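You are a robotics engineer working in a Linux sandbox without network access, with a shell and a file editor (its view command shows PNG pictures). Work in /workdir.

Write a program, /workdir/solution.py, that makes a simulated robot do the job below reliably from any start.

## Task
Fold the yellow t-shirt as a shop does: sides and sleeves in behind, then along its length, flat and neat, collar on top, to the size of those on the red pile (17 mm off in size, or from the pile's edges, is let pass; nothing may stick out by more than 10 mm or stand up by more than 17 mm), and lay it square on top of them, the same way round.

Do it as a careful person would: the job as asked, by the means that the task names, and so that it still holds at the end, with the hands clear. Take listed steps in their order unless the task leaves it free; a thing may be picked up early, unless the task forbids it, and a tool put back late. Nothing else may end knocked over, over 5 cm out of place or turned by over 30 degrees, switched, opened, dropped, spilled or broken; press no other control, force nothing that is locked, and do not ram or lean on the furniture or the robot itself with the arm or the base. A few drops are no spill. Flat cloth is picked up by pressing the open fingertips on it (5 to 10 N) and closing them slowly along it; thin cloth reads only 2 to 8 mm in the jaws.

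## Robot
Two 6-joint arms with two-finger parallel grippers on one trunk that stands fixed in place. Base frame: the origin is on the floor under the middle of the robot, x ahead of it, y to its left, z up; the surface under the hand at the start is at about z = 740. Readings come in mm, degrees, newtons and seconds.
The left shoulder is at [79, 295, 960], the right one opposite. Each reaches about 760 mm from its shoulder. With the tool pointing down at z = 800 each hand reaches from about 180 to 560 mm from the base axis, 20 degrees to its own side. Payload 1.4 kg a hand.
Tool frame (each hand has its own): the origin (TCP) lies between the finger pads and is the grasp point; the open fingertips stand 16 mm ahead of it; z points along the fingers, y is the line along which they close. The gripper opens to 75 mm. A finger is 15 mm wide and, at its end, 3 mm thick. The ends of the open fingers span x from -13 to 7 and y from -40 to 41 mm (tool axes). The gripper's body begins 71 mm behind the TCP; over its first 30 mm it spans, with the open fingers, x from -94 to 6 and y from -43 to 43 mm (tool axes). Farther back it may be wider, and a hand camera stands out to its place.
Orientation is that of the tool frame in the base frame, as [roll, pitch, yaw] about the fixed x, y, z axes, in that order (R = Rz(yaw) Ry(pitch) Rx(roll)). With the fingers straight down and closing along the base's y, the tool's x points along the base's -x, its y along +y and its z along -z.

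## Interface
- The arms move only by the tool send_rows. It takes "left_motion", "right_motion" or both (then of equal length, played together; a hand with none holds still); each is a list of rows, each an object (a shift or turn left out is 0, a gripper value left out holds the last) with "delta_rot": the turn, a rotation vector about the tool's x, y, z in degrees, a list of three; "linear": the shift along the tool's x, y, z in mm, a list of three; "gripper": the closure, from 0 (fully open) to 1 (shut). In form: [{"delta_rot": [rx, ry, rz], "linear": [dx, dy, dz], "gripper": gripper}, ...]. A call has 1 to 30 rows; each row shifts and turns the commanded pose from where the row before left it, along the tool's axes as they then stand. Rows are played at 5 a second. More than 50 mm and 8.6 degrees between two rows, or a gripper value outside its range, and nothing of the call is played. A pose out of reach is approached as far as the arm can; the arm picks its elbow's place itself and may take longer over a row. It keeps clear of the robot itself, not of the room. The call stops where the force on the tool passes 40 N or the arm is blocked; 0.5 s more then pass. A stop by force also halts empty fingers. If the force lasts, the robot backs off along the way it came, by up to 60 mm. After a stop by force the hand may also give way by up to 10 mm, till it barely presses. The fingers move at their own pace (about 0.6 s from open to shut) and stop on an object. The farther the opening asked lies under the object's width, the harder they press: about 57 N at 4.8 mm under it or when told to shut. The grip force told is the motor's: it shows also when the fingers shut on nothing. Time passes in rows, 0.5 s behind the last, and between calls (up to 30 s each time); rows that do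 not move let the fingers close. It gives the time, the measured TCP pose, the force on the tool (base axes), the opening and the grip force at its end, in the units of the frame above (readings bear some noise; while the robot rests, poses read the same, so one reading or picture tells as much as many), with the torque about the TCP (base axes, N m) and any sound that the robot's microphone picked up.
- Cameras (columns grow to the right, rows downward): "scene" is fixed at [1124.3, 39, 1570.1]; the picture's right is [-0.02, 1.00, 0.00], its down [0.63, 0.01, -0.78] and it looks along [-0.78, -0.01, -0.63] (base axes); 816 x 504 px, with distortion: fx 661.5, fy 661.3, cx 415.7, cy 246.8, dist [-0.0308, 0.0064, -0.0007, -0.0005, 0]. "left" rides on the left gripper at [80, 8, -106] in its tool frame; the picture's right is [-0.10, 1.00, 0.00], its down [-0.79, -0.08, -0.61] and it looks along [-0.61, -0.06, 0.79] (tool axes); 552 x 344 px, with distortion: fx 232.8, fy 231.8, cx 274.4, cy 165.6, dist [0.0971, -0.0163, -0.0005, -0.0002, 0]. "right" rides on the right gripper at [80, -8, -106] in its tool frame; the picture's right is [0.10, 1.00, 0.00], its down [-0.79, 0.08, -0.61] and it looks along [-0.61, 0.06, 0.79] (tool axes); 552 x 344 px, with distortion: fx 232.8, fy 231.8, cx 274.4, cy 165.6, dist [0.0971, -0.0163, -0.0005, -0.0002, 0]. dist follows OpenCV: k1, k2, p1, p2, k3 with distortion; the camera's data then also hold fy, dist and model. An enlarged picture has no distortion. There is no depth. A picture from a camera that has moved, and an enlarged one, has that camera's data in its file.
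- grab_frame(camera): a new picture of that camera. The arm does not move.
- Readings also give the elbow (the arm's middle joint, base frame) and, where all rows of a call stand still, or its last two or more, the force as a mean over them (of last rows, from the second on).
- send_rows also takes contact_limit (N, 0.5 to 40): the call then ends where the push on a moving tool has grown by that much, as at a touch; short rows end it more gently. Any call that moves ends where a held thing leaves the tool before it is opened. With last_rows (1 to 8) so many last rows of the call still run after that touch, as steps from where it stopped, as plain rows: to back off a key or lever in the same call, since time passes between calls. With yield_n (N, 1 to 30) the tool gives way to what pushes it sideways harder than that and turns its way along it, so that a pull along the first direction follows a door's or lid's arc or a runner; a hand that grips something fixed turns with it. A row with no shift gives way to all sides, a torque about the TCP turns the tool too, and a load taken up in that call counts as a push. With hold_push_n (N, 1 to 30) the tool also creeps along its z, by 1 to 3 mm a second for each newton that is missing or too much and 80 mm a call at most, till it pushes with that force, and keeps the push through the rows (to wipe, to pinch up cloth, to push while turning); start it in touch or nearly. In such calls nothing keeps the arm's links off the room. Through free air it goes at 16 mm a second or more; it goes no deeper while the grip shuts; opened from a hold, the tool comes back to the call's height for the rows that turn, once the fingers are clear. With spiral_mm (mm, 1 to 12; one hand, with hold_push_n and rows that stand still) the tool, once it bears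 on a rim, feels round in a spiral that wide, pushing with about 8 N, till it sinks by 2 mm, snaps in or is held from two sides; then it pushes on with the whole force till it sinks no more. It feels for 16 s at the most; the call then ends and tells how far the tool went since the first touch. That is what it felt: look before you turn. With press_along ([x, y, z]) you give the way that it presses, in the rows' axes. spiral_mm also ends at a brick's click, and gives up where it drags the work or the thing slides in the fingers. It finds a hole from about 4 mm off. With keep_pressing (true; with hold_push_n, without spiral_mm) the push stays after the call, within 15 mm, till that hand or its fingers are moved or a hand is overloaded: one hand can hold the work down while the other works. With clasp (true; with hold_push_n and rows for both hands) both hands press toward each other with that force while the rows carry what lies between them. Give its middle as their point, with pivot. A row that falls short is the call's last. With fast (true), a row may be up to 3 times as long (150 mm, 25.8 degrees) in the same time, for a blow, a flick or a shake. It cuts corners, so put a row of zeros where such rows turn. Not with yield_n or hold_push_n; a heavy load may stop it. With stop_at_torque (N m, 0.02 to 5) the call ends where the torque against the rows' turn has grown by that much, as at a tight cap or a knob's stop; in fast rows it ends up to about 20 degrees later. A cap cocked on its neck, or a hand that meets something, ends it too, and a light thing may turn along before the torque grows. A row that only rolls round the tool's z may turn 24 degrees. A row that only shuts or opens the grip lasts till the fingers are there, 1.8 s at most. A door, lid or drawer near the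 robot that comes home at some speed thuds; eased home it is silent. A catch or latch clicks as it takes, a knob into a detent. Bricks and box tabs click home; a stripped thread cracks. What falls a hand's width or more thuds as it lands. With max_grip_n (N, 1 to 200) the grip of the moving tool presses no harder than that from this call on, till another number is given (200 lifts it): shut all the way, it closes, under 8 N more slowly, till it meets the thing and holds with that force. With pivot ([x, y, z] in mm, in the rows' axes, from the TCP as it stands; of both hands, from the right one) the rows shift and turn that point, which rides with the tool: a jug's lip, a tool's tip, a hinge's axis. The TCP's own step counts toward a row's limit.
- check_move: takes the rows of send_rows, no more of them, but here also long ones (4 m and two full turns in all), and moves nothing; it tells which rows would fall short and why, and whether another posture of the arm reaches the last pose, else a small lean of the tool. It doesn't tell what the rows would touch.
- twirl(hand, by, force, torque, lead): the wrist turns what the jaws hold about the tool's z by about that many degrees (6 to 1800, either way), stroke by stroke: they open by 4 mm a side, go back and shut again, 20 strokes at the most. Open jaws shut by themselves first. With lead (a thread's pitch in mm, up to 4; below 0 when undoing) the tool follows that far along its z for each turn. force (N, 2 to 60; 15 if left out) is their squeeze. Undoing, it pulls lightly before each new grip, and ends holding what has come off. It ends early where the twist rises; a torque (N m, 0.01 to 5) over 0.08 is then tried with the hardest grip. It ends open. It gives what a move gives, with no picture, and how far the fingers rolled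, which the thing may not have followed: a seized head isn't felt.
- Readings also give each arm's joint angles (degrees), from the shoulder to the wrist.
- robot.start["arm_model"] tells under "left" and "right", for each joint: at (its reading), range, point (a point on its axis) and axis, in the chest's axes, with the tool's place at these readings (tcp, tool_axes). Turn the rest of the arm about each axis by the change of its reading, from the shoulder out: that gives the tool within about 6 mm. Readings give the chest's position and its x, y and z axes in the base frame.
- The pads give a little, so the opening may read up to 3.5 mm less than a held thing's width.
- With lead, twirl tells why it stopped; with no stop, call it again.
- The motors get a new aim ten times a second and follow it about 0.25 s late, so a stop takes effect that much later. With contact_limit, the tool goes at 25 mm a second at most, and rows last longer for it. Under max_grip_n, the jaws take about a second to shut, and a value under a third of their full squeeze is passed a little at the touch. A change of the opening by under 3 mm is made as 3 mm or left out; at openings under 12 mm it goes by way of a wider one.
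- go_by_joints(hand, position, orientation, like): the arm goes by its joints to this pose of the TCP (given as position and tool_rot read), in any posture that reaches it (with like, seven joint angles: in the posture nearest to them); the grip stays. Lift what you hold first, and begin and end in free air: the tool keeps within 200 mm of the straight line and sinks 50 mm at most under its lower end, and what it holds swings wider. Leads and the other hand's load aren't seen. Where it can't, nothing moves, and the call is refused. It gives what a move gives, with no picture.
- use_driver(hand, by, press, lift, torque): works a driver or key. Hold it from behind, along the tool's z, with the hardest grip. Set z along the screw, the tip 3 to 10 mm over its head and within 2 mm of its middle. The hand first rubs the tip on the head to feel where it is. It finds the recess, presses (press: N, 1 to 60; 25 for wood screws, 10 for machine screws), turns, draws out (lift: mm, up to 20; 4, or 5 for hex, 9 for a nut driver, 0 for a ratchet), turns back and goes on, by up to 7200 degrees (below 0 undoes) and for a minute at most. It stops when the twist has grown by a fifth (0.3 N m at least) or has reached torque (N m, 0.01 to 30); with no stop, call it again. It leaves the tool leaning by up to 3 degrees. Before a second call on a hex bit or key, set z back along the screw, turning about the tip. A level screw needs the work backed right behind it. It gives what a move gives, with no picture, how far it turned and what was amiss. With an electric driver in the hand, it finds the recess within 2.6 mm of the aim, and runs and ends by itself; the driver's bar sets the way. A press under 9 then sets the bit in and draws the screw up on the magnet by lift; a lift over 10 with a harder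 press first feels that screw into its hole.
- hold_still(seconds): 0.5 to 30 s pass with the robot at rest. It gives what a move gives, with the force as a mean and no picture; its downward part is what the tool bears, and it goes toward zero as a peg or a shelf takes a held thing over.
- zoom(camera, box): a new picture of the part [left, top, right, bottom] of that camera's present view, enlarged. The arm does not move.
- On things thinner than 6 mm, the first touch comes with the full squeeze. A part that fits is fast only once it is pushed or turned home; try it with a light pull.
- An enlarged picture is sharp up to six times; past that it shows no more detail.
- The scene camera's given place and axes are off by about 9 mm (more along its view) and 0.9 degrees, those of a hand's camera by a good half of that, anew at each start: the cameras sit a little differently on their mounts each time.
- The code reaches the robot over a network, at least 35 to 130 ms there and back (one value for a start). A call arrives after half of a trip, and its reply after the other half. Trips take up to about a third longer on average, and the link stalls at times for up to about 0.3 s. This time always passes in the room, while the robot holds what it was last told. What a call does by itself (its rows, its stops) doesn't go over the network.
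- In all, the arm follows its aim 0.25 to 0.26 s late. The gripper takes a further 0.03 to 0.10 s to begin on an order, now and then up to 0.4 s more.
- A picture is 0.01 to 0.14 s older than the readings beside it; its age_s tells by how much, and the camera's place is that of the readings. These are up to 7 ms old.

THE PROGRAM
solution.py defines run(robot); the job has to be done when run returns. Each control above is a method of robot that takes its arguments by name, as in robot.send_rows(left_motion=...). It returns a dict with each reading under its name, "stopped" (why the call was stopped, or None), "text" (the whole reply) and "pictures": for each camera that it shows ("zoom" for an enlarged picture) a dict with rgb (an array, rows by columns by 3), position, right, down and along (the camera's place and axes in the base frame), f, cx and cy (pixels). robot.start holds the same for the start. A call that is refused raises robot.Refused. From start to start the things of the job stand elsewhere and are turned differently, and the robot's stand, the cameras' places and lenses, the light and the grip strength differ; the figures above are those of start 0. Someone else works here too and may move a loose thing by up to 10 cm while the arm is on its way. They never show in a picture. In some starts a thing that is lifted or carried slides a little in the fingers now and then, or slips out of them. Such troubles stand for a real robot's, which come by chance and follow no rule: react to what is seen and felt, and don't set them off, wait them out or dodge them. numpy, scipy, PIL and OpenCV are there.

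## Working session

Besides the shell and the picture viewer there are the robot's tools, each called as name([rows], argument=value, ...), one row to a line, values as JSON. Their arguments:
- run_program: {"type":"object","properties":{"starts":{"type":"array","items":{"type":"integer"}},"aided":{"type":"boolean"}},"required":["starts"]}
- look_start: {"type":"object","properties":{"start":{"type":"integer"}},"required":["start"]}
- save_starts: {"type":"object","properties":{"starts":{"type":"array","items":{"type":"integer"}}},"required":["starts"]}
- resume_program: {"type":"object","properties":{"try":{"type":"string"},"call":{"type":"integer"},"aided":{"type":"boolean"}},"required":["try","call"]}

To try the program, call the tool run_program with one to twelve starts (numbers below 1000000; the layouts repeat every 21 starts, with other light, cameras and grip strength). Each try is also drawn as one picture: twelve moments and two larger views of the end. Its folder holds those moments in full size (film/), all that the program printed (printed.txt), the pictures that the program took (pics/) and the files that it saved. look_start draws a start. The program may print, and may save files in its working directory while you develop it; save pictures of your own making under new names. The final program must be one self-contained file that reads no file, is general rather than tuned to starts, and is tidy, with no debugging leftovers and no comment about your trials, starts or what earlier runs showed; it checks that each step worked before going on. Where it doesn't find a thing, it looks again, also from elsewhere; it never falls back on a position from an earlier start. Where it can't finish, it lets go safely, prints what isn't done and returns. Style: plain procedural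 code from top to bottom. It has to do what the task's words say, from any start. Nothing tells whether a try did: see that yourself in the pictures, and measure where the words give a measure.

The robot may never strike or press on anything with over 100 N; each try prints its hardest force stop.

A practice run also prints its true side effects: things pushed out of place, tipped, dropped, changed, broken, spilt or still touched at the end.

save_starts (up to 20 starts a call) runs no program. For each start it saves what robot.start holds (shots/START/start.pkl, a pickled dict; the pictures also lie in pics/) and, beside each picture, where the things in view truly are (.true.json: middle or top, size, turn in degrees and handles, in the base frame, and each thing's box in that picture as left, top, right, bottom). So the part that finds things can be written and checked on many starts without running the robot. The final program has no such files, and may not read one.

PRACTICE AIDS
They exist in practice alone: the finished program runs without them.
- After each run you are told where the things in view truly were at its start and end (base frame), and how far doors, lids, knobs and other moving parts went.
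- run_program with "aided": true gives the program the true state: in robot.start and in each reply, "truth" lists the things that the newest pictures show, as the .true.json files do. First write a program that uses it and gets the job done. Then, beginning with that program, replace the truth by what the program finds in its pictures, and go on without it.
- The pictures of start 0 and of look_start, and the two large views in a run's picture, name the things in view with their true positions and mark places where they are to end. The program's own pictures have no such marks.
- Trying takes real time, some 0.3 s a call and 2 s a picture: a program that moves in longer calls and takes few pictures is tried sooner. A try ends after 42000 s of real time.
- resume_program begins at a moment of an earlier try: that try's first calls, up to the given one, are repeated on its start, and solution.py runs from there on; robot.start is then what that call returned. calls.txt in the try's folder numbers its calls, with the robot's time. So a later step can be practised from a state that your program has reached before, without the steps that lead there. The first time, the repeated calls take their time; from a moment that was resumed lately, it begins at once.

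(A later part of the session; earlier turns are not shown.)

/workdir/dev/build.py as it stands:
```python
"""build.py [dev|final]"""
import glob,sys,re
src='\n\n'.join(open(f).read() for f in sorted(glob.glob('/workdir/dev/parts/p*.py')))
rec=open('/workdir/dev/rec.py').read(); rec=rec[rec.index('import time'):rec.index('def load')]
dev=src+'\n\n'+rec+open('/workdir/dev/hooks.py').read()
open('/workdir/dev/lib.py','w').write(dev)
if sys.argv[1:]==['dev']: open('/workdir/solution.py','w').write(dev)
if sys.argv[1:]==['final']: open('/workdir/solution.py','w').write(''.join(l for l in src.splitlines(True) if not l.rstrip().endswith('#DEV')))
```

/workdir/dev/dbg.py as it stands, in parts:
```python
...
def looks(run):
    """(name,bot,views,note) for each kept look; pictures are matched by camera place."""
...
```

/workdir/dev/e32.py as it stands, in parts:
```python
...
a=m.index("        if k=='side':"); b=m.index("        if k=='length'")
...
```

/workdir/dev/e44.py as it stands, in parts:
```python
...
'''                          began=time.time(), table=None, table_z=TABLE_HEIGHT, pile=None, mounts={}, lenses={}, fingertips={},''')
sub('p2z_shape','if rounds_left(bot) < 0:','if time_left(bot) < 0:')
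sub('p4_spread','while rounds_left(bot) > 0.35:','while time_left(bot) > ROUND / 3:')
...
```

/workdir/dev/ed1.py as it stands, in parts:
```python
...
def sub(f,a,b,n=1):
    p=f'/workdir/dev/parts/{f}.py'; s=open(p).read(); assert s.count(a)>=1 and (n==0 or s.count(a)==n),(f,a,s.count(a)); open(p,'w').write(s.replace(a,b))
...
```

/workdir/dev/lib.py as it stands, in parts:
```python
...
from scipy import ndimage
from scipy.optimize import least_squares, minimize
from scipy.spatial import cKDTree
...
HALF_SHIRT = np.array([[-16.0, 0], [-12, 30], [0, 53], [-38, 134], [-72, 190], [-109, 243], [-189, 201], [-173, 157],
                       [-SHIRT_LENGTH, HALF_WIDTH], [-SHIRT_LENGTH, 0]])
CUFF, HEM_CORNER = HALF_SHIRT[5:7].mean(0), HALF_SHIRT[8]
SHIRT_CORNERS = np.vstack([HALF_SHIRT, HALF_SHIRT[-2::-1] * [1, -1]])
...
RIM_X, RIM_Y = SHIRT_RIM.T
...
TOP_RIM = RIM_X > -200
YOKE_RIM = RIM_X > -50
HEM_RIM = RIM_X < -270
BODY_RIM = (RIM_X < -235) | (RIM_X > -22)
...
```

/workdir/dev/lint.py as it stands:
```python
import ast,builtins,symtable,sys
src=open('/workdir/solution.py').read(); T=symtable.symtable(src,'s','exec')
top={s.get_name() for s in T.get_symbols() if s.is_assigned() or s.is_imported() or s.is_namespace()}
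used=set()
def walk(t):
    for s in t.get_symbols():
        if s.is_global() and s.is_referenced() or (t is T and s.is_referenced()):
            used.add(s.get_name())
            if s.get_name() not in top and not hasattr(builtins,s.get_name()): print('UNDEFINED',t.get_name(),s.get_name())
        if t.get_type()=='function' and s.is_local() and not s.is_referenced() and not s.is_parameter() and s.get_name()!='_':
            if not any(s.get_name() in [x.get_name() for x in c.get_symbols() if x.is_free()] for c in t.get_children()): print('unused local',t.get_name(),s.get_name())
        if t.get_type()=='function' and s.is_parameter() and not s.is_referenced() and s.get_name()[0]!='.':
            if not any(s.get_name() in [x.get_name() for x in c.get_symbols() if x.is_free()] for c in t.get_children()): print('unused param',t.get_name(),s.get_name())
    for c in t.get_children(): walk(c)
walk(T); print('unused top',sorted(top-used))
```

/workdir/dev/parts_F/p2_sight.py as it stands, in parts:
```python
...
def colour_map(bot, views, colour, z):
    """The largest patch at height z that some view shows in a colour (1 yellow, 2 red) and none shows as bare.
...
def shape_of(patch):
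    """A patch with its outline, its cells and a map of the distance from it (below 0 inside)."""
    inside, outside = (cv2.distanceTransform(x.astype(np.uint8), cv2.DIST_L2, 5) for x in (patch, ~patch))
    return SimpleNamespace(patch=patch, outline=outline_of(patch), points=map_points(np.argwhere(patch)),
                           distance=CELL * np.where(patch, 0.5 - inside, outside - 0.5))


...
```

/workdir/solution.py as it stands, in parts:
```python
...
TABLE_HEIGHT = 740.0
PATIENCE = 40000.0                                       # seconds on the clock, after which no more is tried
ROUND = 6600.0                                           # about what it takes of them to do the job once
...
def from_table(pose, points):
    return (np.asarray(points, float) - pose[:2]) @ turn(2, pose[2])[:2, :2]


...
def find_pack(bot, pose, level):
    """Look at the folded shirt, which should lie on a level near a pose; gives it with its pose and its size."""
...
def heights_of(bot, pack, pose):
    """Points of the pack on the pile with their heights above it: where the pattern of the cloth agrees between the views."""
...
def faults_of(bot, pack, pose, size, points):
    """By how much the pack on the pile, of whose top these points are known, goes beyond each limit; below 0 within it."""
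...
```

```bash
cd /workdir/dev && cat parts/p3_hands.py
```

```text
# ---------------------------------------------------------------- where the hands can work

UNFIT = 100.0                                            # the strain of a posture that can't be taken
EASY = 6.5                                               # the most strain for a move that has to be exact


def off_box(points, low, high):
    """Distance from points to a box, below 0 inside."""
    outside = np.maximum(low - points, points - high)
    return length(np.maximum(outside, 0)) + np.minimum(outside.max(-1), 0)


def off_pile(bot, points):
    return off_box(from_table(bot.pile.pose, points), -bot.pile.size / 2, bot.pile.size / 2)


def off_platform(points):
    return off_box(points, PLATFORM[0, :2], PLATFORM[1, :2])


def lying_room(bot, points):
    """How far points lie inside the part of the table that is free and can be seen."""
    return np.minimum(np.minimum(table_room(bot, points) + 10, off_pile(bot, points) - 10), off_platform(points) + 20)


def pinching_room(bot, hand, points, jaws=None):
    """How far points lie inside the part of the table where a hand can pinch, with its jaws near a bearing if one is given."""
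    way = points - bot.arms[hand].root[:2]
    reach = 662 if jaws is None else 545 + 1.3 * np.minimum(np.abs(wrap(bearing(way) - jaws, 180)) + 25, 90)
    return np.min([reach - length(way), off_platform(points) - 40, table_room(bot, points) - 20, off_pile(bot, points) - 35], 0)


def laying_room(bot, hand, points):
    """How far points lie inside the part of the table where a hand can put cloth down."""
    radius = length(points - bot.arms[hand].root[:2])
    return np.min([720 - radius, off_platform(points) - 40, off_pile(bot, points) - 35], 0)


def lifting_room(bot, hand, tips):
    return np.minimum(765 - length(tips - bot.arms[hand].root), length(tips[..., :2] - bot.arms[hand].root[:2]) - 190)


def pair_room(bot, places):
    """Roughly the room between the arms with their hands at these places, by hand; below 0 where they meet or cross."""
    if len(places) < 2:
        return np.array([np.inf])
    rooms = []
    for hand in HANDS:
        root = bot.arms[hand].root[:2]
        way, other = places[hand] - root, places[OTHER[hand]] - root
        along = np.clip((other * way).sum(-1) / length(way) ** 2, 0, 1)[..., None]
        behind = SIDE[hand] * wrap(bearing(other) - bearing(way)) > 0
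        rooms.append(np.where(behind, -1, 1) * length(other - along * way))
    return np.where(np.maximum(*rooms) > 0, np.abs(rooms).min(0), -50) - 115


def ease(*rooms):
    """One figure for several margins, each given for a few points: the less, the easier."""
    return sum((np.exp(-np.maximum(room, 0) / 25) + np.maximum(-room, 0) / 4).sum(tuple(range(1, room.ndim))) for room in rooms)


def pinching_cost(bot, hands, poses, grips, jaws):
    """How hard it is for one hand to pinch, or for two at once; the grips and the bearing of the jaws are given in the frame of each pose."""
    places = dict(zip(hands, np.moveaxis(placed(poses, grips), 1, 0)))
    return ease(pair_room(bot, places),
                *(pinching_room(bot, hand, places[hand], None if jaws is None else poses[:, 2] + jaws) for hand in places))


def all_poses(bot):
    """Places on the table near the arms, each with every bearing, that of the pile among them."""
    poses = np.mgrid[0:860:20, -840:841:20, 0:360:7.5].reshape(3, -1).T + [0, 0, bot.pile.pose[2] % 7.5]
    return poses[(table_room(bot, poses[:, :2]) > 0) & (np.max([laying_room(bot, hand, poses[:, :2]) for hand in HANDS], 0) > -20)]


def best_few(poses, cost, count):
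    """Indices of the cheapest poses that differ clearly from each other."""
    chosen = []
    for i in np.argsort(cost)[:100 * count]:
        if (length(poses[chosen, :2] - poses[i, :2]) + 3 * np.abs(wrap(poses[chosen, 2] - poses[i, 2])) > 45).all():
            chosen.append(i)
    return chosen[:count]


# ---------------------------------------------------------------- postures for a move

THINNEST = 0.8                                           # the least opening at which the jaws hold cloth
PINCH_LEANS = np.array([-35.0, -25, -15, 0, 10, 20, 28, 35, 40, 44])
# Ways to hold a hand that carries cloth: its lean away from the shoulder, its lean sideways and its roll.
STANCES = np.array(list(itertools.product(range(-30, 121, 15), range(-60, 61, 20), range(-120, 121, 15))), float)


def crowding(gap):
    return 3 * np.exp(-np.maximum(gap, 0) / 15) + (gap < 7) * (UNFIT - gap / 3)


def strain(bot, hand, q, others=None):
    """How ill postures suit an arm, by the room left to its joints and around its links."""
    arm = bot.arms[hand]
    balls = arm_balls(arm, q)
    gap = room_around(balls, np.where(off_pile(bot, balls[..., :2]) < BALL_RADII, bot.pile.top, bot.table_z))
    if others is not None:
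        gap = np.minimum(gap, room_between(balls, others) - 16)
    room = joint_room(arm, q)
    return 3 * np.exp(-np.maximum(room, 0) / 7) + (room < 2) * (UNFIT - room) + crowding(gap)


def touching_postures(bot, hand, places, jaws, leans, tilt=(0, 0, 0)):
    """Postures with both fingertips on a level at these places, the jaws along these bearings; or tilted from there by a rotation vector."""
    tips = places + 7 * np.abs(np.sin(np.radians(leans)))[..., None] * [0, 0, 1]
    q = joints_for(bot.arms[hand], tips, twist(tilt) @ pointing_down(jaws + 90, leans))
    return q, 0.5 * (leans / 40) ** 2 + 0.3 * (q[..., 5] / 90) ** 2


def stance_tools(arm, tips, stances):
    lean, sideways, roll = np.moveaxis(stances, -1, 0)
    return turn(2, bearing(tips - arm.root)) @ (turn(1, 180 - lean) @ turn(0, sideways) @ turn(2, roll))


def turn_about_vertical(tools, first):
    m = tools @ first.T
    return np.degrees(np.arctan2(m[..., 1, 0] - m[..., 0, 1], m[..., 0, 0] + m[..., 1, 1]))


def plan_hand(bot, hand, tips, jaws, turns, slack, dip, others):
    """Postures that pinch at the first of these places of the tip and go through the rest, and how far they miss what is wanted.

    The jaws should close along the bearing `jaws`, and then turn by `turns`. The two figures in `slack` tell
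    by how many degrees each may be missed. At the pinch the jaws dip toward that bearing by `dip` degrees.
    Near the table the fingers should point down.
    """
    arm = bot.arms[hand]
    heights = tips[:, 2] - tips[[0, -1], 2].max()
    slacks = slack[1] * (1 + np.maximum(heights, 0) / 150)
    miss, leans = (x.ravel() for x in np.meshgrid(np.arange(0, 360, 10.0), PINCH_LEANS))
    q, cost = touching_postures(bot, hand, tips[0], jaws + miss, leans, np.r_[dip * heading(jaws + 90), 0])
    rolls = q[:, 5:] + SIDE[hand] * (turns - wrap(bearing(tips - arm.root) - bearing(tips[0] - arm.root)))
    misses = (wrap(miss, 180) / slack[0]) ** 2
    best = np.argmin(cost + misses + strain(bot, hand, q, None if others is None else others[0])
                     + (np.maximum(np.abs(rolls) - 100, 0) / slacks).max(1) ** 2)
    start, first = q[best], tip_pose(arm, q[best])[1]

    tips, others = tips[1:], None if others is None else others[1:]
    tools = stance_tools(arm, tips[:, None], STANCES)
    q = joints_for(arm, tips[:, None], tools)
    costs = (strain(bot, hand, q, None if others is None else others[:, None])
             + tools[..., 2, 2] * (0.4 + 2.5 * np.exp(-np.maximum(heights[1:, None], 0) / 60))
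             + (wrap(turn_about_vertical(tools, first) - turns[1:, None]) / slacks[1:, None]) ** 2)
    kept = np.argsort(costs, 1)[:, :200]
    total, last, links = np.zeros(1), start[None], []
    for postures, cost, keep in zip(q, costs, kept):
        steps = total + (((postures[keep, None] - last) / 30) ** 2).sum(-1)
        links.append(steps.argmin(1))
        total, last = steps.min(1) + cost[keep], postures[keep]
    chosen = [total.argmin()]
    for link in links[:0:-1]:
        chosen.insert(0, link[chosen[0]])
    stances = STANCES[kept[np.arange(len(tips)), chosen]]
    rough, smooth = (joints_for(arm, tips, stance_tools(arm, tips, s))
                     for s in (stances, ndimage.gaussian_filter1d(stances, 0.8, axis=0, mode="nearest")))
    path = np.vstack([start, np.where(strain(bot, hand, smooth, others)[:, None] < UNFIT - 3, smooth, rough)])
    twisted = wrap(turn_about_vertical(tip_pose(arm, path[-1])[1], first) - turns[-1])
    return path, misses[best] + 0.5 * (twisted / slack[1]) ** 2


def plan_move(bot, tracks, jaws, turns, slack, combs=None, dip=0.0):
    """A move for one or two hands: each pinches at the start of its track, carries along it, opens and combs on.

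    `tracks`, `jaws` and `combs` are given by hand; see plan_hand for the rest.
    """
    tracks = {hand: np.vstack([track, track[-1] + np.outer([0.5, 1], combs[hand] if combs else np.zeros(3))])
              for hand, track in tracks.items()}
    count = len(next(iter(tracks.values())))
    turns = np.r_[turns, [turns[-1]] * 2]
    balls = {hand: None if hand in tracks else arm_balls(bot.arms[hand], np.tile(PARKED, (count, 1))) for hand in HANDS}
    paths, misses = {}, {}
    for hand in list(tracks) * len(tracks):
        paths[hand], misses[hand] = plan_hand(bot, hand, tracks[hand], jaws[hand], turns, slack, dip, balls[OTHER[hand]])
        balls[hand] = arm_balls(bot.arms[hand], paths[hand])
    total = sum(misses[hand] + strain(bot, hand, paths[hand], balls[OTHER[hand]]).max() for hand in paths)
    return SimpleNamespace(paths=paths, strain=total, opening=36.0, force=7.0, thinnest=THINNEST, speeds=220.0,
                           follows=np.zeros((2, 2)), trim=None, then=None, neck=None, face_up=None)


def easiest(moves):
    return min(moves, key=lambda move: move.strain)


def plan_draw(bot, starts, ends, level, jaws, swing):
    """The move that pinches the cloth's edge at one or two places on a level and draws it a short way, turning by `swing`."""
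    share, heights = np.array([0, 0, 0.3, 0.7, 1, 1]), np.array([0, 16, 24, 24, 18, 12])
    tracks = [at_height(start + share[:, None] * (end - start), level + heights) for start, end in zip(starts, ends)]
    move = easiest(plan_move(bot, dict(zip(hands, tracks)), dict.fromkeys(hands, jaws), swing * share, (20, 10)) for hands in (HANDS, HANDS[::-1]))
    move.follows, move.speeds = np.eye(2), 120.0
    return move


def shifted(bot, hand, q, shift):
    tip, tool = tip_pose(bot.arms[hand], q)
    return joints_for(bot.arms[hand], tip + shift, tool)


def backed_off(bot, postures, heights):
    """For each hand's posture the postures that raise it by these heights, drawn back along its fingers as far as the arms need."""
    options, costs, balls = {}, {}, {}
    share = np.linspace(0, 1, 5)[:, None, None]
    for hand in HANDS:
        options[hand], costs[hand] = PARKED[None, None], np.zeros(1)
        if hand in postures:
            fingers = tip_pose(bot.arms[hand], postures[hand])[1][:, 2]
            ways = (1 - share) * [0, 0, 1] + share * fingers / min(fingers[2], -0.6)
            options[hand] = shifted(bot, hand, postures[hand], np.array(heights, float)[:, None] * ways)
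            costs[hand] = strain(bot, hand, options[hand]).mean(1) + share.ravel()
        balls[hand] = arm_balls(bot.arms[hand], options[hand])
    total = costs["left"][:, None] + costs["right"] + crowding(room_between(balls["left"][:, None], balls["right"]) - 16).mean(-1)
    best = dict(zip(HANDS, np.unravel_index(total.argmin(), total.shape)))
    return {hand: list(options[hand][best[hand]]) for hand in postures}


# ---------------------------------------------------------------- pinching and carrying

def holding(bot, hand, thinnest=THINNEST):
    return thinnest < bot.reply[hand + "_gripper_width"] < 25


def come_down(bot, paths, heights, opening):
    """Bring the hands above the starts of their paths; a hand with none goes out of the way.

    Gives the postures at these heights through which they go on down, or None if they didn't get there.
    """
    ways = backed_off(bot, {hand: path[0] for hand, path in paths.items()}, (120, *heights))
    for _ in range(2):
        arrived = travel(bot, {hand: ways[hand][0] if hand in ways else PARKED for hand in HANDS}, opening)
        regain_aim(bot)
        if arrived:
            return {hand: way[1:] for hand, way in ways.items()}


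def pinch(bot, move):
    """Press the open fingertips on the cloth and close them slowly. Tells whether all hands hold cloth."""
    ways = come_down(bot, move.paths, (30, 4), move.opening)
    if not ways:
        return False
    for hand, path in move.paths.items():
        ways[hand] += [pushing(bot.arms[hand], path[0], [0, 0, -force]) for force in move.force + np.r_[-4, 0.15 * np.arange(-3, 4)]]
    return (play(bot, ways, [None] * 5 + [*between(move.opening, 13, 3), 0], np.r_[260, [130] * 9])
            and all(holding(bot, hand, move.thinnest) for hand in ways))


def let_go(bot, combs):
    """Open the fingers, comb on through the postures given for each hand, and lift the hands off the cloth."""
    regain_aim(bot)
    paths = {hand: [shifted(bot, hand, joints_aimed(bot, hand), [0, 0, z]) for z in (0.5, 0)] + list(comb) for hand, comb in combs.items()}
    lifts = backed_off(bot, {hand: path[-1] for hand, path in paths.items()}, (25, 75, 140))
    slow = max(len(path) for path in paths.values()) + 1
    play(bot, {hand: paths[hand] + lifts[hand] for hand in paths}, [32], np.r_[[140] * slow, 300, 450])


def onto_marks(bot, marks):
    """The shifts that bring the hands to their marks."""
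    return {hand: np.clip(mark - tip_now(bot, hand), -15, 15) for hand, mark in marks.items()}


def carry_out(bot, move):
    """Pinch, carry and let go. Tells whether the cloth stayed in the fingers all the way.

    Where a hand has pinched a little off its mark, its track ends off by the matrix `move.follows` times as much.
    Before the hands let go, `move.trim(bot, marks)`, if given, tells how they still have to shift.
    If one hand loses the cloth, the other goes on, or puts it back if it hasn't come far.
    """
    dev_move(bot, move)  #DEV
    if not pinch(bot, move):
        dev_note(bot, "missed", move)  #DEV
        let_go(bot, {hand: [] for hand in move.paths})
        return False
    dev_note(bot, "got", move)  #DEV
    paths = {}
    for hand, path in move.paths.items():
        off = (tip_now(bot, hand) - tip_pose(bot.arms[hand], path[0])[0])[:2]
        paths[hand] = shifted(bot, hand, path[1:], at_height(between(off, move.follows @ off, len(path) - 1), 0))
    marks = {hand: tip_pose(bot.arms[hand], path[-3])[0] for hand, path in paths.items()}
    done = (play(bot, {hand: path[:-2] for hand, path in paths.items()}, speed=move.speeds)
            and all(holding(bot, hand) for hand in paths))
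    dev_note(bot, "laid" if done else "lost", move)  #DEV
    if not done and any(holding(bot, hand) for hand in paths):
        regain_aim(bot)
        reached = sum(length(tip_pose(bot.arms[hand], path[:-3])[0] - tip_now(bot, hand)) for hand, path in paths.items()).argmin()
        play(bot, {hand: path[reached + 1:-2] if reached > 2 else [*path[reached::-1], shifted(bot, hand, move.paths[hand][0], [0, 0, 12])]
                   for hand, path in paths.items()})
    for _ in range(2 if done and move.trim else 0):
        shifts = move.trim(bot, marks)
        dev_say("   trim", shifts, {h: tip_now(bot, h) - m for h, m in marks.items()})  #DEV
        trimmed = {hand: shifted(bot, hand, path[-3:], shifts[hand]) for hand, path in paths.items()}
        balls = [arm_balls(bot.arms[hand], trimmed.get(hand, PARKED)) for hand in HANDS]
        if max(length(shift) for shift in shifts.values()) < 6 or room_between(*balls).min() < 12:
            break
        paths = trimmed
        if not play(bot, {hand: path[:1] for hand, path in paths.items()}, speed=110):
            break
    dev_trimmed(bot, move, marks, done)  #DEV
    let_go(bot, {hand: path[-2:] if done else [] for hand, path in paths.items()})
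    return done


# ---------------------------------------------------------------- sliding the shirt to where the arms can work

SLIDE_FORCE = 5.0


def sliding_postures(bot, hand, track, angles):
    """A few ways, each with its strain, to keep the open fingertips on cloth that moves along a track and turns by these angles."""
    leans = np.arange(-35, 51, 2.5)
    jaws = np.arange(0, 360, 15.0)[:, None, None] + angles[:, None]
    q, cost = touching_postures(bot, hand, at_height(track[:, None], bot.table_z + 4), jaws, leans)
    cost = cost + strain(bot, hand, q)
    pick = np.round(ndimage.gaussian_filter1d(cost.argmin(2).astype(float), 0.8, axis=1, mode="nearest")).astype(int)
    q, cost = np.take_along_axis(q, pick[..., None, None], 2)[:, :, 0], np.take_along_axis(cost, pick[..., None], 2)[..., 0]
    cost = cost.max(1) + UNFIT * (np.abs(np.diff(q, axis=1)).max((1, 2)) > 60)
    return [(cost[i], q[i]) for i in np.argsort(cost)[:6]]


def buckling(cloth, area, points, left, right, ways):
    """The risk that cloth buckles when it is slid by pairs of these points, with its own points going these ways.

    Cloth that lies ahead of a fingertip is pushed, and an end that hangs beyond both of them is bent.
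    """
    arms = cloth - points[:, None]
    pushed = np.maximum((arms * ways).sum(-1), 0) ** 2
    pushed = np.sqrt(np.where(length(arms)[left] < length(arms)[right], pushed[left], pushed[right]).mean(1))
    moments = (arms[..., 0] * ways[:, 1] - arms[..., 1] * ways[:, 0]) * 6 * np.ptp(cloth[:, 0]) ** 2 / area
    front, back = (np.abs((moments * (end * arms[..., 0] > 0)).mean(1)) for end in (1, -1))
    bent = np.where(points[left, 0] > points[right, 0], np.maximum(front[left], back[right]), np.maximum(back[left], front[right]))
    return 4 * ((pushed / 60) ** 6 + (bent / 600) ** 2)


def places_to_press(bot, shirt, poses):
    """Choices of hands and of points in the shirt's frame by which it can be drawn through these poses, the cheapest first.

    A pack goes by one hand. Larger cloth needs two, unless it can trail behind one, which pulls off its middle to turn it.
    """
    cloth = from_table(poses[0], shirt.points[::223])
    middle = to_table(poses[-1], cloth.mean(0))
    if np.ptp(cloth, axis=0).max() < 300:
        return [((hand,), from_table(poses[-1], [middle + offset * unit(bot.arms[hand].root[:2] - middle)]), offset / 20)
                for offset in (0, 40) for hand in HANDS]
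    points = np.mgrid[-450:450:22, -264:265:22].reshape(2, -1).T.astype(float)
    points = points[map_value(shirt.distance, to_table(poses[0], points)) < -46]
    tracks = np.moveaxis(placed(poses, points), 1, 0)
    reach = {hand: 3 * ease(pinching_room(bot, hand, tracks) - 15) / len(poses) for hand in HANDS}
    left, right = (x.ravel() for x in np.indices((len(points),) * 2))
    cost = ((180 / (length(points[left] - points[right]) + 1)) ** 4 + reach["left"][left] + reach["right"][right]
            + 3 * ease(pair_room(bot, {"left": tracks[left], "right": tracks[right]}) - 15) / len(poses))
    left, right, cost = (x[np.argsort(cost)[:1200]] for x in (left, right, cost))
    way, area = length(to_table(poses[-1], cloth) - to_table(poses[0], cloth)).mean(), len(shirt.points) * CELL ** 2
    softness = min(area / 105000, 1) ** 4
    for before, after in (poses[:2], poses[-2:]):
        ways = unit(from_table(before, to_table(after, cloth)) - cloth)
        cost += softness * buckling(cloth, area, points, left, right, ways) * min(way / 120, 1) / 2
    choices = [(HANDS, points[[left[i], right[i]]], cost[i]) for i in np.argsort(cost)[[0, 3, 9, 20]]]
    swing, shift = poses[-1, 2] - poses[0, 2], from_table(poses[0], middle) - cloth.mean(0)
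    ahead, aside = from_table(np.r_[cloth.mean(0), bearing(shift) - swing / 2], points).T
    aside += np.radians(swing) * length(cloth - cloth.mean(0)).mean() ** 2 / (length(shift) + 10)
    for hand in HANDS:
        cost = 5 + (softness * swing / 10) ** 2 + (aside / 20) ** 2 + ((ahead.max() - ahead) / 50) ** 2 + reach[hand]
        choices.append(((hand,), points[[cost.argmin()]], cost.min()))
    return sorted(choices, key=lambda choice: choice[2])[:4]


def sketch_slide(bot, shirt, pose, goal, share):
    """The poses through which the shirt slides this share of the way to a goal, its middle going straight, and the places to press.

    It turns the way round that costs less; the cost comes first.
    """
    middle = from_table(pose, shirt.points.mean(0))
    first, swing = moved(pose, *middle), wrap(goal[2] - pose[2])
    sketches = [(np.inf, None, [])]
    for swing in [swing, swing - 360 * np.sign(swing)][:1 + (abs(swing) > 140)]:
        step = share * np.r_[to_table(goal, middle) - first[:2], swing]
        poses = moved(np.linspace(first, first + step, int(max(length(step[:2]) / 35, abs(step[2]) / 9, 2)) + 2), *-middle)
        rooms = lying_room(bot, placed(poses, from_table(pose, shirt.outline[::8]))).min(1)
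        if rooms.min() > min(rooms[0], rooms[-1], 0) - 8:
            choices = places_to_press(bot, shirt, poses)
            sketches.append((choices[0][2], poses, choices))
    return min(sketches, key=lambda sketch: sketch[0])


def plan_slide(bot, poses, choices):
    """The move that presses on the shirt by the best of these choices and slides it through these poses."""
    best = SimpleNamespace(cost=np.inf)
    for hands, points, extra in choices:
        tracks = np.moveaxis(placed(poses, points), 1, 0)
        for choice in itertools.product(*(sliding_postures(bot, hand, track, poses[:, 2]) for hand, track in zip(hands, tracks))):
            paths = {hand: q for hand, (_, q) in zip(hands, choice)}
            gap = room_between(*(arm_balls(bot.arms[hand], paths.get(hand, PARKED)) for hand in HANDS)).min()
            total = sum(cost for cost, _ in choice) + crowding(gap - 16)
            if total < 7 and total / 2 + extra < best.cost:
                best = SimpleNamespace(kind="slide", strain=total, cost=total / 2 + extra, paths=paths, goal=poses[-1], then=None)
        if best.cost < extra + 1.3:
            break
    return best


def slide(bot, move):
    """Press the open fingertips on the cloth and draw it along. Tells whether the hands got there."""
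    dev_move(bot, move)  #DEV
    ways = come_down(bot, move.paths, (40, 12), FULL_OPENING)
    if not ways:
        return False
    for hand, q in move.paths.items():
        ahead = unit(np.gradient(tip_pose(bot.arms[hand], q)[0] * [1, 1, 0], axis=0))
        ahead[0] = 0
        ways[hand] += [q[0], *pushing(bot.arms[hand], q, SLIDE_FORCE * (0.4 * ahead[:, None] - [0, 0, 1]))]
    done = play(bot, ways, speed=np.r_[260, 130, 130, 130, [200] * (len(q) - 1)])
    dev_note(bot, "slid", move)  #DEV
    regain_aim(bot)
    play(bot, backed_off(bot, {hand: joints_now(bot, hand) for hand in ways}, (1, 30, 110)), speed=np.array([200, 200, 400]))
    return done


def plan_way(bot, shirt, pose, cost_at, strain_at, present):
    """The slide toward a pose at which the next move is easy; None if there is none. One that goes only part of the way costs more.

    `cost_at` tells roughly how hard that move is at many poses, and `strain_at` exactly at one; `present` is its strain as things are.
    """
    middle = from_table(pose, shirt.points.mean(0))
    rim = cv2.approxPolyDP(cv2.convexHull(from_table(pose, shirt.outline).astype(np.float32)), 10, True)[:, 0]
    rim = np.vstack([rim, (rim + np.roll(rim, 1, 0)) / 2, (rim + middle) / 2])
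    middles = all_poses(bot)
    goals = moved(middles, *-middle)
    rooms = lying_room(bot, placed(goals, rim)).min(1)
    middles, goals, rooms = (x[rooms > -15] for x in (middles, goals, rooms))
    cost = (cost_at(goals) + ease(rooms) + length(middles[:, :2] - shirt.points.mean(0)) / 250
            + np.abs(wrap(goals[:, 2] - pose[2])) / 60
            + ease(np.max([715 - length(middles[:, :2] - bot.arms[hand].root[:2]) for hand in HANDS], 0)))
    chosen = np.union1d(best_few(middles, cost, 24), best_few(middles, cost + np.abs(wrap(goals[:, 2] - pose[2])) / 3, 8))
    goals, cost = goals[chosen], cost[chosen]
    chosen = np.argsort(cost + np.minimum([sketch_slide(bot, shirt, pose, goal, 1)[0] for goal in goals], 12))[:7]
    strains = np.array([strain_at(goal) for goal in goals[chosen]])
    fit = (strains < max(EASY - 2, strains.min() + 1)) & (strains < max(EASY - 2, present - 4))
    goals, cost = goals[chosen][fit], (cost[chosen] + strains / 4)[fit]
    for share in (1, 0.7, 0.45, 0.25):
        moves = [plan_slide(bot, *sketch_slide(bot, shirt, pose, goal, share)[1:]) for goal in goals]
        totals = cost + [move.cost for move in moves]
        if np.isfinite(totals).any():
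            dev_say("make way", pose, "->", goals[totals.argmin()], "share", share, "totals", totals)  #DEV
            move = moves[totals.argmin()]
            move.cost = max(move.cost, totals.min() - 7) + 8 * (1 - share) ** 0.5
            return move
    return None


def try_move(bot, shirt, pose, *ways):
    """Do the next move in the cheapest of these ways, or slide the shirt to where that is easier.

    Each way is a handicap, a function that prices the move roughly at many poses and one that plans it at a pose. Gives the move
    if it was done, False if it failed and None after a slide; and the pose at which the shirt is then to be looked for.
    """
    best, lowest = None, 6 * EASY
    for handicap, cost_at, plan_at in sorted(ways, key=lambda way: way[0]):
        if handicap < lowest:
            move = plan_at(pose)
            move.cost = 2 * max(move.strain - EASY, (cost_at(pose[None])[0] - EASY - 5) / 3, 0)
            dev_say("try at", pose, "handicap", handicap, "strain %.1f" % move.strain, "rough %.1f" % cost_at(pose[None])[0])  #DEV
            way = move.cost > 0 and plan_way(bot, shirt, pose, cost_at, lambda goal: plan_at(goal).strain, move.strain)
            move = way if way and way.cost < 6 + move.cost else move
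            if handicap + move.cost < lowest:
                best, lowest = move, handicap + move.cost
    if best is None:
        raise Spoilt("the shirt is not folded: the arms can't reach round it")
    if best.kind == "slide":
        slide(bot, best)
        return None, best.goal
    return carry_out(bot, best) and best, pose
```

```bash
cd /workdir/dev && grep -n "minimize\|YOKE_RIM\|CUFF\b" parts/*.py hooks.py rec.py mock.py t_feas.py | cut -c1-150; cat > e46.py <<'E'
from ed1 import *
sub('p0_head','import least_squares, minimize','import least_squares')
sub('p2z_shape','YOKE_RIM = RIM_X > -50\n','')
sub('p2z_shape','CUFF, HEM_CORNER = HALF_SHIRT[5:7].mean(0), HALF_SHIRT[8]','HEM_CORNER = HALF_SHIRT[8]')
E
python3 e46.py && python3 build.py final && python3 lint.py | grep -v "unused local\|unused param"; cat parts/p1_arm.py
```

```text
parts/p0_head.py:12:from scipy.optimize import least_squares, minimize
parts/p2z_shape.py:9:CUFF, HEM_CORNER = HALF_SHIRT[5:7].mean(0), HALF_SHIRT[8]
parts/p2z_shape.py:16:YOKE_RIM = RIM_X > -50
unused top ['run']
# ---------------------------------------------------------------- the arms

JOINT_LOW = np.array([-148.0, -88, 24, -88, 20, -118])
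JOINT_HIGH = np.array([173.0, 118, 175, 88, 160, 118])
STIFFNESS = np.array([80.0, 80, 80, 10, 10, 10])         # N m per radian
UPPER_ARM, FOREARM, FOREARM_CRANK, WRIST = 264.0, 252.3, 13.76, 73.8
WRIST_TO_TIP = np.array([47.0, 0, 182.5])                # tool axes; the tip is midway between the fingertips
TIP_TO_TCP = np.array([-3.0, 0, -16])
FULL_OPENING = 75.0
PLATFORM = np.array([[-60.0, -420, 833], [180, 420, 893]])
# Balls that cover a gripper and its camera: place from the tip in tool axes, and radius.
HAND_BALLS = np.array([[77.0, 0, -122, 20], [30, 0, -140, 16], [-47, 0, -135, 34], [-12, 30, -98, 16],
                       [-12, -30, -98, 16], [-82, 30, -98, 16], [-82, -30, -98, 16], [-18, 0, -55, 18]])
BALL_RADII = np.r_[[40.0, 40, 52, 40, 40, 42, 40, 36], HAND_BALLS[:, 3]]
PARKED = np.array([-55.0, -15, 95, 75, 90, 0])


def arm_model(hand, errors):
    """An arm with these errors: of its joints (offset, sag, play), of its camera and of its root."""
    offset, sag, play, camera_shift, camera_turn, shift, tilt = np.split(errors, [6, 12, 18, 21, 24, 27])
    return SimpleNamespace(side=SIDE[hand], root=[60, 300 * SIDE[hand], 960] + shift, upright=twist(np.r_[tilt, 0]),
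                           offset=offset, sag=sag, play=play, camera_shift=camera_shift, camera_turn=camera_turn)


AS_TOLD = {hand: arm_model(hand, np.zeros(29)) for hand in HANDS}


def arm_chain(arm, q):
    """For joint angles: a point on each joint's axis, the axes, the tip's place and the tool's axes."""
    q, s = np.moveaxis(np.asarray(q, float), -1, 0), arm.side
    plane = arm.upright @ turn(2, -s * q[0])
    shoulder = arm.root + 20 * plane[..., 0]
    elbow = shoulder + UPPER_ARM * (plane @ turn(1, q[1]))[..., 2]
    knuckle = elbow + FOREARM * (plane @ turn(1, q[1] + q[2] - FOREARM_CRANK))[..., 2]
    pitched = plane @ turn(1, q[1] + q[2] + q[3])
    wrist = knuckle + WRIST * pitched[..., 2]
    tool = pitched @ turn(0, -s * (q[4] - 90)) @ turn(2, -s * q[5])
    points = np.stack([shoulder - 20 * plane[..., 0], shoulder, elbow, knuckle, wrist, wrist], -2)
    axes = np.stack([-s * plane[..., 2]] + 3 * [plane[..., 1]] + [-s * pitched[..., 0], -s * tool[..., 2]], -2)
    return points, axes, wrist + tool @ WRIST_TO_TIP, tool


def tip_pose(arm, q):
    return arm_chain(arm, q)[2:]


def joints_for(arm, tip, tool):
    """Joint angles for a pose; beyond the arm's reach the elbow comes out straight, outside its range."""
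    s = arm.side
    wrist = (tip - tool @ WRIST_TO_TIP - arm.root) @ arm.upright
    swing = bearing(wrist)
    m = turn(2, -swing) @ (arm.upright.T @ tool)
    pitch = (np.arctan2(m[..., 0, 2], m[..., 2, 2]) + 1) % (2 * np.pi) - 1
    out = length(wrist[..., :2]) - 20 - WRIST * np.sin(pitch)
    up = wrist[..., 2] - WRIST * np.cos(pitch)
    bend = np.arccos(np.clip((out ** 2 + up ** 2 - UPPER_ARM ** 2 - FOREARM ** 2) / (2 * UPPER_ARM * FOREARM), -1, 1))
    shoulder = np.degrees(np.arctan2(out, up) - np.arctan2(FOREARM * np.sin(bend), UPPER_ARM + FOREARM * np.cos(bend)))
    elbow = np.degrees(bend) + FOREARM_CRANK
    return np.stack([-s * swing, shoulder, elbow, np.degrees(pitch) - shoulder - elbow,
                     90 + s * np.degrees(np.arcsin(np.clip(m[..., 1, 2], -1, 1))),
                     -s * np.degrees(np.arctan2(m[..., 1, 0], m[..., 1, 1]))], -1)


def pointing_down(yaw, lean=0.0, roll=0.0):
    """Tool axes with the fingers down and leaning toward yaw; with no roll the jaws close across that way."""
    return turn(2, yaw) @ turn(1, 180 - np.asarray(lean, float)) @ turn(2, roll)


def joint_room(arm, q):
    return np.minimum(q - arm.offset - JOINT_LOW, JOINT_HIGH - q + arm.offset).min(-1)


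def arm_balls(arm, q):
    points, axes, tip, tool = arm_chain(arm, q)
    _, shoulder, elbow, knuckle, wrist, _ = np.moveaxis(points, -2, 0)
    links = [(2 * shoulder + elbow) / 3, (shoulder + 2 * elbow) / 3, elbow, (2 * elbow + knuckle) / 3,
             (elbow + 2 * knuckle) / 3, knuckle, wrist + 60 * arm.side * axes[..., 4, :], wrist]
    return np.concatenate([np.stack(links, -2), tip[..., None, :] + HAND_BALLS[:, :3] @ np.swapaxes(tool, -1, -2)], -2)


def room_around(balls, floor):
    """Least gap from an arm to the robot's platform and to the level `floor`."""
    outside = np.maximum(np.maximum(PLATFORM[0] - balls, balls - PLATFORM[1]), 0)
    return (np.minimum(length(outside) - 14, balls[..., 2] - floor) - BALL_RADII)[..., 2:].min(-1)


def room_between(balls, others):
    squares = (balls ** 2).sum(-1)[..., None] + (others ** 2).sum(-1)[..., None, :] - 2 * balls @ np.swapaxes(others, -1, -2)
    return (np.sqrt(np.abs(squares)) - BALL_RADII[:, None] - BALL_RADII).min((-1, -2))


def weight_torques(arm, q):
    """Torque of the arm's own weight about each joint, N m."""
    points, axes, _, tool = arm_chain(arm, q)
    _, shoulder, elbow, knuckle, wrist, _ = np.moveaxis(points, -2, 0)
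    masses = [(1.4, (shoulder + elbow) / 2), (0.95, (elbow + knuckle) / 2), (0.46, 0.2 * knuckle + 0.8 * wrist),
              (0.38, wrist), (0.7, wrist + tool @ [5, 0, 80])]
    return sum((np.cross(place[..., None, :] - points, [0, 0, -0.00981 * mass]) * axes).sum(-1) * (np.arange(6) <= link)
               for link, (mass, place) in enumerate(masses, 1))


def joint_error(arm, torques):
    """How far the joints truly stand from their readings."""
    return arm.offset + arm.sag * torques + arm.play * np.tanh(torques / 0.05)


def pushing(arm, q, force):
    """The joint aim with which the soft arm, held at q, pushes its tip with this force."""
    points, axes, tip, _ = arm_chain(arm, q)
    return q + np.degrees((np.cross(tip[..., None, :] - points, force) * axes).sum(-1) / 1000 / STIFFNESS)


def as_read(arm, q):
    return q - joint_error(arm, weight_torques(arm, q))


def as_true(arm, q):
    return q + joint_error(arm, weight_torques(arm, q))


def read_joints(reply, hand):
    tool = Rotation.from_euler("xyz", reply[hand + "_tool_rot"], degrees=True).as_matrix()
    return joints_for(AS_TOLD[hand], reply[hand + "_position"] - tool @ TIP_TO_TCP, tool)


def joints_now(bot, hand):
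    return as_true(bot.arms[hand], read_joints(bot.reply, hand))


def joints_aimed(bot, hand):
    return as_true(bot.arms[hand], bot.aim[hand])


def tip_now(bot, hand):
    return tip_pose(bot.arms[hand], joints_now(bot, hand))[0]


def row_steps(hand, path):
    """Shifts and turns of the TCP, in its own axes, along a path of joint angles."""
    tip, tool = tip_pose(AS_TOLD[hand], path)
    back = np.swapaxes(tool[:-1], 1, 2)
    shifts = (back @ np.diff(tip + tool @ TIP_TO_TCP, axis=0)[..., None])[..., 0]
    return shifts, Rotation.from_matrix(back @ tool[1:]).as_rotvec(degrees=True)


def play(bot, paths, openings=(), speed=220.0):
    """Move the hands together through true joint angles, with an opening (or None) for each step.

    Steps too long for one row at this speed (mm a second, one for all steps or for each) are divided.
    Tells whether the move ran to its end.
    """
    count = max(len(path) for path in paths.values())
    paths = {hand: np.vstack([bot.aim[hand], as_read(bot.arms[hand], np.array(path))])[np.minimum(np.arange(count + 1), len(path))]
             for hand, path in paths.items()}
    parts = np.ones(count, int)
    for hand, path in paths.items():
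        beyond_reach = np.maximum(JOINT_LOW[2] - path[1:, 2:3], 0)
        path[1:] = np.clip(path[1:] + beyond_reach * [0, -0.5, 1, -0.5, 0, 0], JOINT_LOW, JOINT_HIGH - 1.5)
        shifts, turns = row_steps(hand, path)
        parts = np.maximum(parts, np.ceil(np.maximum(5 * length(shifts) / speed, length(turns) / 17) - 0.1).astype(int))
    rows = {}
    for hand, path in paths.items():
        fine = np.vstack([path[:1]] + [between(a, b, n) for a, b, n in zip(path, path[1:], parts)])
        rows[hand] = [{"linear": s.tolist(), "delta_rot": t.tolist()} for s, t in zip(*row_steps(hand, fine))]
        for index, opening in zip(np.cumsum(parts) - parts, openings):
            if opening is not None:
                rows[hand][index]["gripper"] = float(1 - opening / FULL_OPENING)
        bot.aim[hand] = path[-1]
    fast = any(length(row["linear"]) > 49.9 or length(row["delta_rot"]) > 8.55 for hand in rows for row in rows[hand])
    for first in range(0, parts.sum(), 30):
        bot.reply = bot.robot.send_rows(**{hand + "_motion": rows[hand][first:first + 30] for hand in rows}, fast=bool(fast))
        if bot.reply["stopped"] or "out of reach" in bot.reply["text"]:
            for hand in rows:
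                bot.aim[hand] = read_joints(bot.reply, hand)
                bot.aim_lost.add(hand)
            return False
    return True


def shortfall(gaps):
    """By how much the gaps along each way (the last axis) get smaller than nothing and than they are at its ends."""
    return np.maximum(np.minimum(np.minimum(gaps[..., 0], gaps[..., -1]), 0)[..., None] - gaps, 0).max(-1)


def travel(bot, goals, opening=None):
    """Bring hands through free air to these joint angles, by a way on which the arms meet nothing."""
    ways, balls, costs = {}, {}, {}
    for hand, arm in bot.arms.items():
        start = joints_aimed(bot, hand)
        goal = goals.get(hand, start)
        detours = np.random.default_rng(0).normal([0, -10, 0, 0, 0, 0], [22, 18, 18, 20, 15, 10], (150, 6))
        vias = np.vstack([(start + goal) / 2, start, goal, (start + goal) / 2 + detours, start + detours[:40], goal + detours[:40]])
        vias = np.clip(vias, JOINT_LOW + 4, JOINT_HIGH - 4) if hand in goals else start[None]
        q = np.swapaxes(np.concatenate([np.linspace(start, vias, 9), between(vias, goal, 8)]), 0, 1)
        own = arm_balls(arm, q)
        cost = (shortfall(room_around(own, bot.table_z + 60) - 5) + shortfall(tip_pose(arm, q)[0][..., 2] - bot.table_z - 130)
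                + (np.diff(q, axis=1) ** 2).sum((1, 2)) / 500)
        kept = np.unique(np.r_[np.argsort(cost)[:90:3], np.arange(min(len(q), 3))])
        ways[hand], balls[hand], costs[hand] = q[kept], own[kept], cost[kept]
    total = costs["left"][:, None] + costs["right"] + shortfall(room_between(balls["left"][:, None], balls["right"]) - 28)
    best = dict(zip(HANDS, np.unravel_index(total.argmin(), total.shape)))
    return play(bot, {hand: ways[hand][best[hand], [4, 8, 12, 16]] for hand in goals}, [opening], 480)


def regain_aim(bot):
    """After a move that was cut short the commanded pose is unknown: command a known one."""
    for hand in sorted(bot.aim_lost):
        tip, tool = tip_pose(AS_TOLD[hand], bot.aim[hand])
        try:
            bot.reply = bot.robot.go_by_joints(hand=hand, position=(tip + tool @ TIP_TO_TCP).tolist(),
                                               orientation=Rotation.from_matrix(tool).as_euler("xyz", degrees=True).tolist(),
                                               like=bot.reply[hand + "_joint angles"])
            bot.aim_lost.discard(hand)
        except bot.robot.Refused:
            bot.aim[hand] = read_joints(bot.reply, hand)
```

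```bash
cd /workdir/dev && sed -n '/^def faults_of/,/^def tidy/p' ../solution.py; sed -n '/^def find_pack/,/^def tow_grips/p' ../solution.py; sed -n '/^import time/,/^def load/p' rec.py; grep -n "^def wake" -A22 parts/p2_sight.py; grep -n "truth" ../solution.py
cat > t_final.py <<'E'
from dbg import *
import importlib.util
sp=importlib.util.spec_from_file_location('sol','/workdir/solution.py'); S=importlib.util.module_from_spec(sp); sp.loader.exec_module(S)
S.shows_front=lambda *a:True
for r in('034_start146','034_start137','033_start106','033_start109','033_start120'):
    name,bot,views,k=looks(r)[-1]
    seen=S.shape_of(S.colour_map(bot,views,1,bot.pile.top+12)) if 0 else None
    patch=np.zeros(S.MAP_SHAPE,'u1')
    S.find_shirt=lambda b,n,h:SimpleNamespace(patch=S.colour_map(bot,views,1,bot.pile.top+12),views=views)
    pack,pose,size=S.find_pack(bot,bot.pile.pose,bot.pile.top)
    print(r,size,np.ptp(from_table(pose,pack.outline),axis=0),{a[-12:]:round(float(b),1) for a,b in S.faults_of(bot,pack,pose,size,S.heights_of(bot,pack,pose)).items()})
E
./py t_final.py
```

```text
def faults_of(bot, pack, pose, size, points):
    """By how much the pack on the pile, of whose top these points are known, goes beyond each limit; below 0 within it."""
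    red = np.all([colour_map(bot, pack.views, 2, z) for z in (bot.table_z + 5, bot.pile.top)], 0) & (pack.distance > 22)
    collar = shows_front(bot, pack, moved(pose, size[0] / 2 - 4), bot.pile.top + 15, True)
    rim = from_table(pose, pack.outline)
    return {"it is not of the pile's size": max(np.abs(size - bot.pile.size - [6, 2]).max() - 14, (np.ptp(rim, axis=0) - bot.pile.size).max() / 4 - 6),
            "it is not square on the pile": max(off_corners(bot, pose, size) - 17, red.sum() / 50 - 8),
            "cloth sticks out": 1.5 * (off_box(rim, -size / 2, size / 2).max() - 10),
            "cloth stands up": np.sort(np.r_[np.zeros(20), points[:, 2]])[-20] - HIGHEST - 3,
            "the collar is not on top": -np.inf if collar else np.inf}


def tidy_on_pile(bot, grip):
def find_pack(bot, pose, level):
    """Look at the folded shirt, which should lie on a level near a pose; gives it with its pose and its size."""
    seen = find_shirt(bot, to_table(pose, corners_of(bot.pile.size + 40)), level + 12 - bot.table_z)
    pack = whole_thickness(bot, seen, 1, level)
    pose, size = measure_folded(pack, pose[2])
    widening = 5 if level == bot.table_z else 0
    if off_box(size + [0, widening] - bot.pile.size, np.array([-45, -23]), np.array([28, 20])) > 0:
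        raise Spoilt("the shirt is not folded to the pile's size")
    return pack, pose, size


def tow_grips(bot, poses):
import time, pickle, cv2, numpy as np, os
class Rec:
    def __init__(s,robot,verbose=True):
        s._r=robot; s.start=robot.start; s.Refused=robot.Refused; s.n=0; s.t0=time.time(); s.last=robot.start; s.verbose=verbose
        s.truth=robot.start.get('truth')
        s.part=0; s.f=open('log.pkl','wb'); s._keep('start',{},robot.start)
        print('wall start',time.strftime('%H:%M:%S'))
    def _keep(s,name,k,r):
        d={a:b for a,b in r.items() if a!='pictures'}
        d['pictures']={c:dict(p,rgb=cv2.imencode('.jpg',p['rgb'],[cv2.IMWRITE_JPEG_QUALITY,92,cv2.IMWRITE_JPEG_SAMPLING_FACTOR,cv2.IMWRITE_JPEG_SAMPLING_FACTOR_444])[1]) for c,p in r.get('pictures',{}).items()}
        if s.f.tell()>20e6: s.part+=1; s.f=open(f'log{s.part}.pkl','wb')
        pickle.dump((s.n,name,k,d),s.f); s.f.flush()
    def note(s,name,**k):
        pickle.dump((s.n,'note:'+name,k,{}),s.f); s.f.flush()
    def __getattr__(s,name):
        def call(**k):
            t=time.time(); s.n+=1
            r=getattr(s._r,name)(**k)
            s._keep(name,k,r)
            if r.get('truth'): s.truth=r['truth']
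            if 'time_s' in r:
                s.last=r
                if s.verbose:
                    ex=[f'{a}: {b}' for a,b in r.items() if 'reach' in a or 'sound' in a or 'heard' in a]
                    print(f"  #{s.n} {name} t={r['time_s']} real={time.time()-t:.0f}/{time.time()-s.t0:.0f}",*[f"{h[0].upper()} {r[h+'_position']} F{r[h+'_force']} w{r[h+'_gripper_width']}" for h in('left','right')],r['stopped'] or '',*ex,flush=True)
            return r
        return call
def load(path):
236:def wake(robot):
237-    """All that the program knows about the robot, set up from the start's readings."""
238-    start = robot.start
239-    bot = SimpleNamespace(robot=robot, reply=start, aim={hand: read_joints(start, hand) for hand in HANDS}, aim_lost=set(),
240-                          began=time.time(), table=None, table_z=TABLE_HEIGHT, pile=None, mounts={}, lenses={}, fingertips={},
241-                          casts={camera: colour_cast(picture["rgb"]) for camera, picture in start["pictures"].items()})
242-    set_errors(bot, np.r_[ARM_ERRORS, ARM_ERRORS, np.zeros(6)])
243-    for hand in HANDS:
244-        tip, tool = tip_pose(AS_TOLD[hand], bot.aim[hand])
245-        place, axes = told_pose(start["pictures"][hand])
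246-        bot.mounts[hand] = tool.T @ (place - tip), tool.T @ axes
247-        bot.lenses[hand] = start["pictures"][hand]
248-    bot.views = [whole_view(bot, camera, picture) for camera, picture in start["pictures"].items()]
249-    bot.lookouts = {hand: lookouts(hand) for hand in HANDS}
250-    return bot
251-
252-
253-def survey(bot):
254-    for posture in SURVEY:
255-        travel(bot, {hand: posture for hand in HANDS}, FULL_OPENING)
256-        bot.views += [snap(bot, hand) for hand in HANDS]
257-    bot.fingertips = {hand: fingertip_pixels(bot, hand) for hand in HANDS}
258-    guess_table(bot)
034_start146 [225.6 184.2] [227.8 195.5] {" pile's size": -3.8, ' on the pile': -8.0, 'h sticks out': -5.4, 'th stands up': -15.0, 's not on top': -inf}
034_start137 [242.5 185.8] [247.3 199.4] {" pile's size": -0.6, ' on the pile': -5.8, 'h sticks out': -1.8, 'th stands up': -1.0, 's not on top': -inf}
033_start106 [235.1 196.7] [241.4 198.9] {" pile's size": -2.2, ' on the pile': -6.2, 'h sticks out': -5.5, 'th stands up': -11.0, 's not on top': -inf}
033_start109 [230.9 197.6] [234.3 209.2] {" pile's size": -0.3, ' on the pile': -6.9, 'h sticks out': -4.1, 'th stands up': -7.0, 's not on top': -inf}
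033_start120 [232.7 185.2] [235.8 189.9] {" pile's size": -3.3, ' on the pile': -8.0, 'h sticks out': -10.3, 'th stands up': -7.0, 's not on top': -inf}
```

```bash
cd /workdir/dev && cp -r parts parts_G && python3 build.py final && cp ../solution.py final_G_40000.py && sed -i 's/^PATIENCE = 40000.0/PATIENCE = 15300.0/' ../solution.py && grep -n "^PATIENCE" ../solution.py && python3 - <<'E'
import random
r=random.SystemRandom(); L=r.sample(range(21),12); S=[21*r.randrange(20,40000)+l for l in L]; print(S,L)
E
```

```text
20:PATIENCE = 15300.0                                       # seconds on the clock, after which no more is tried
[765147, 251662, 612554, 647116, 258694, 799823, 175757, 227012, 831474, 808954, 164377, 87051] [12, 19, 5, 1, 16, 17, 8, 2, 0, 13, 10, 6]
```

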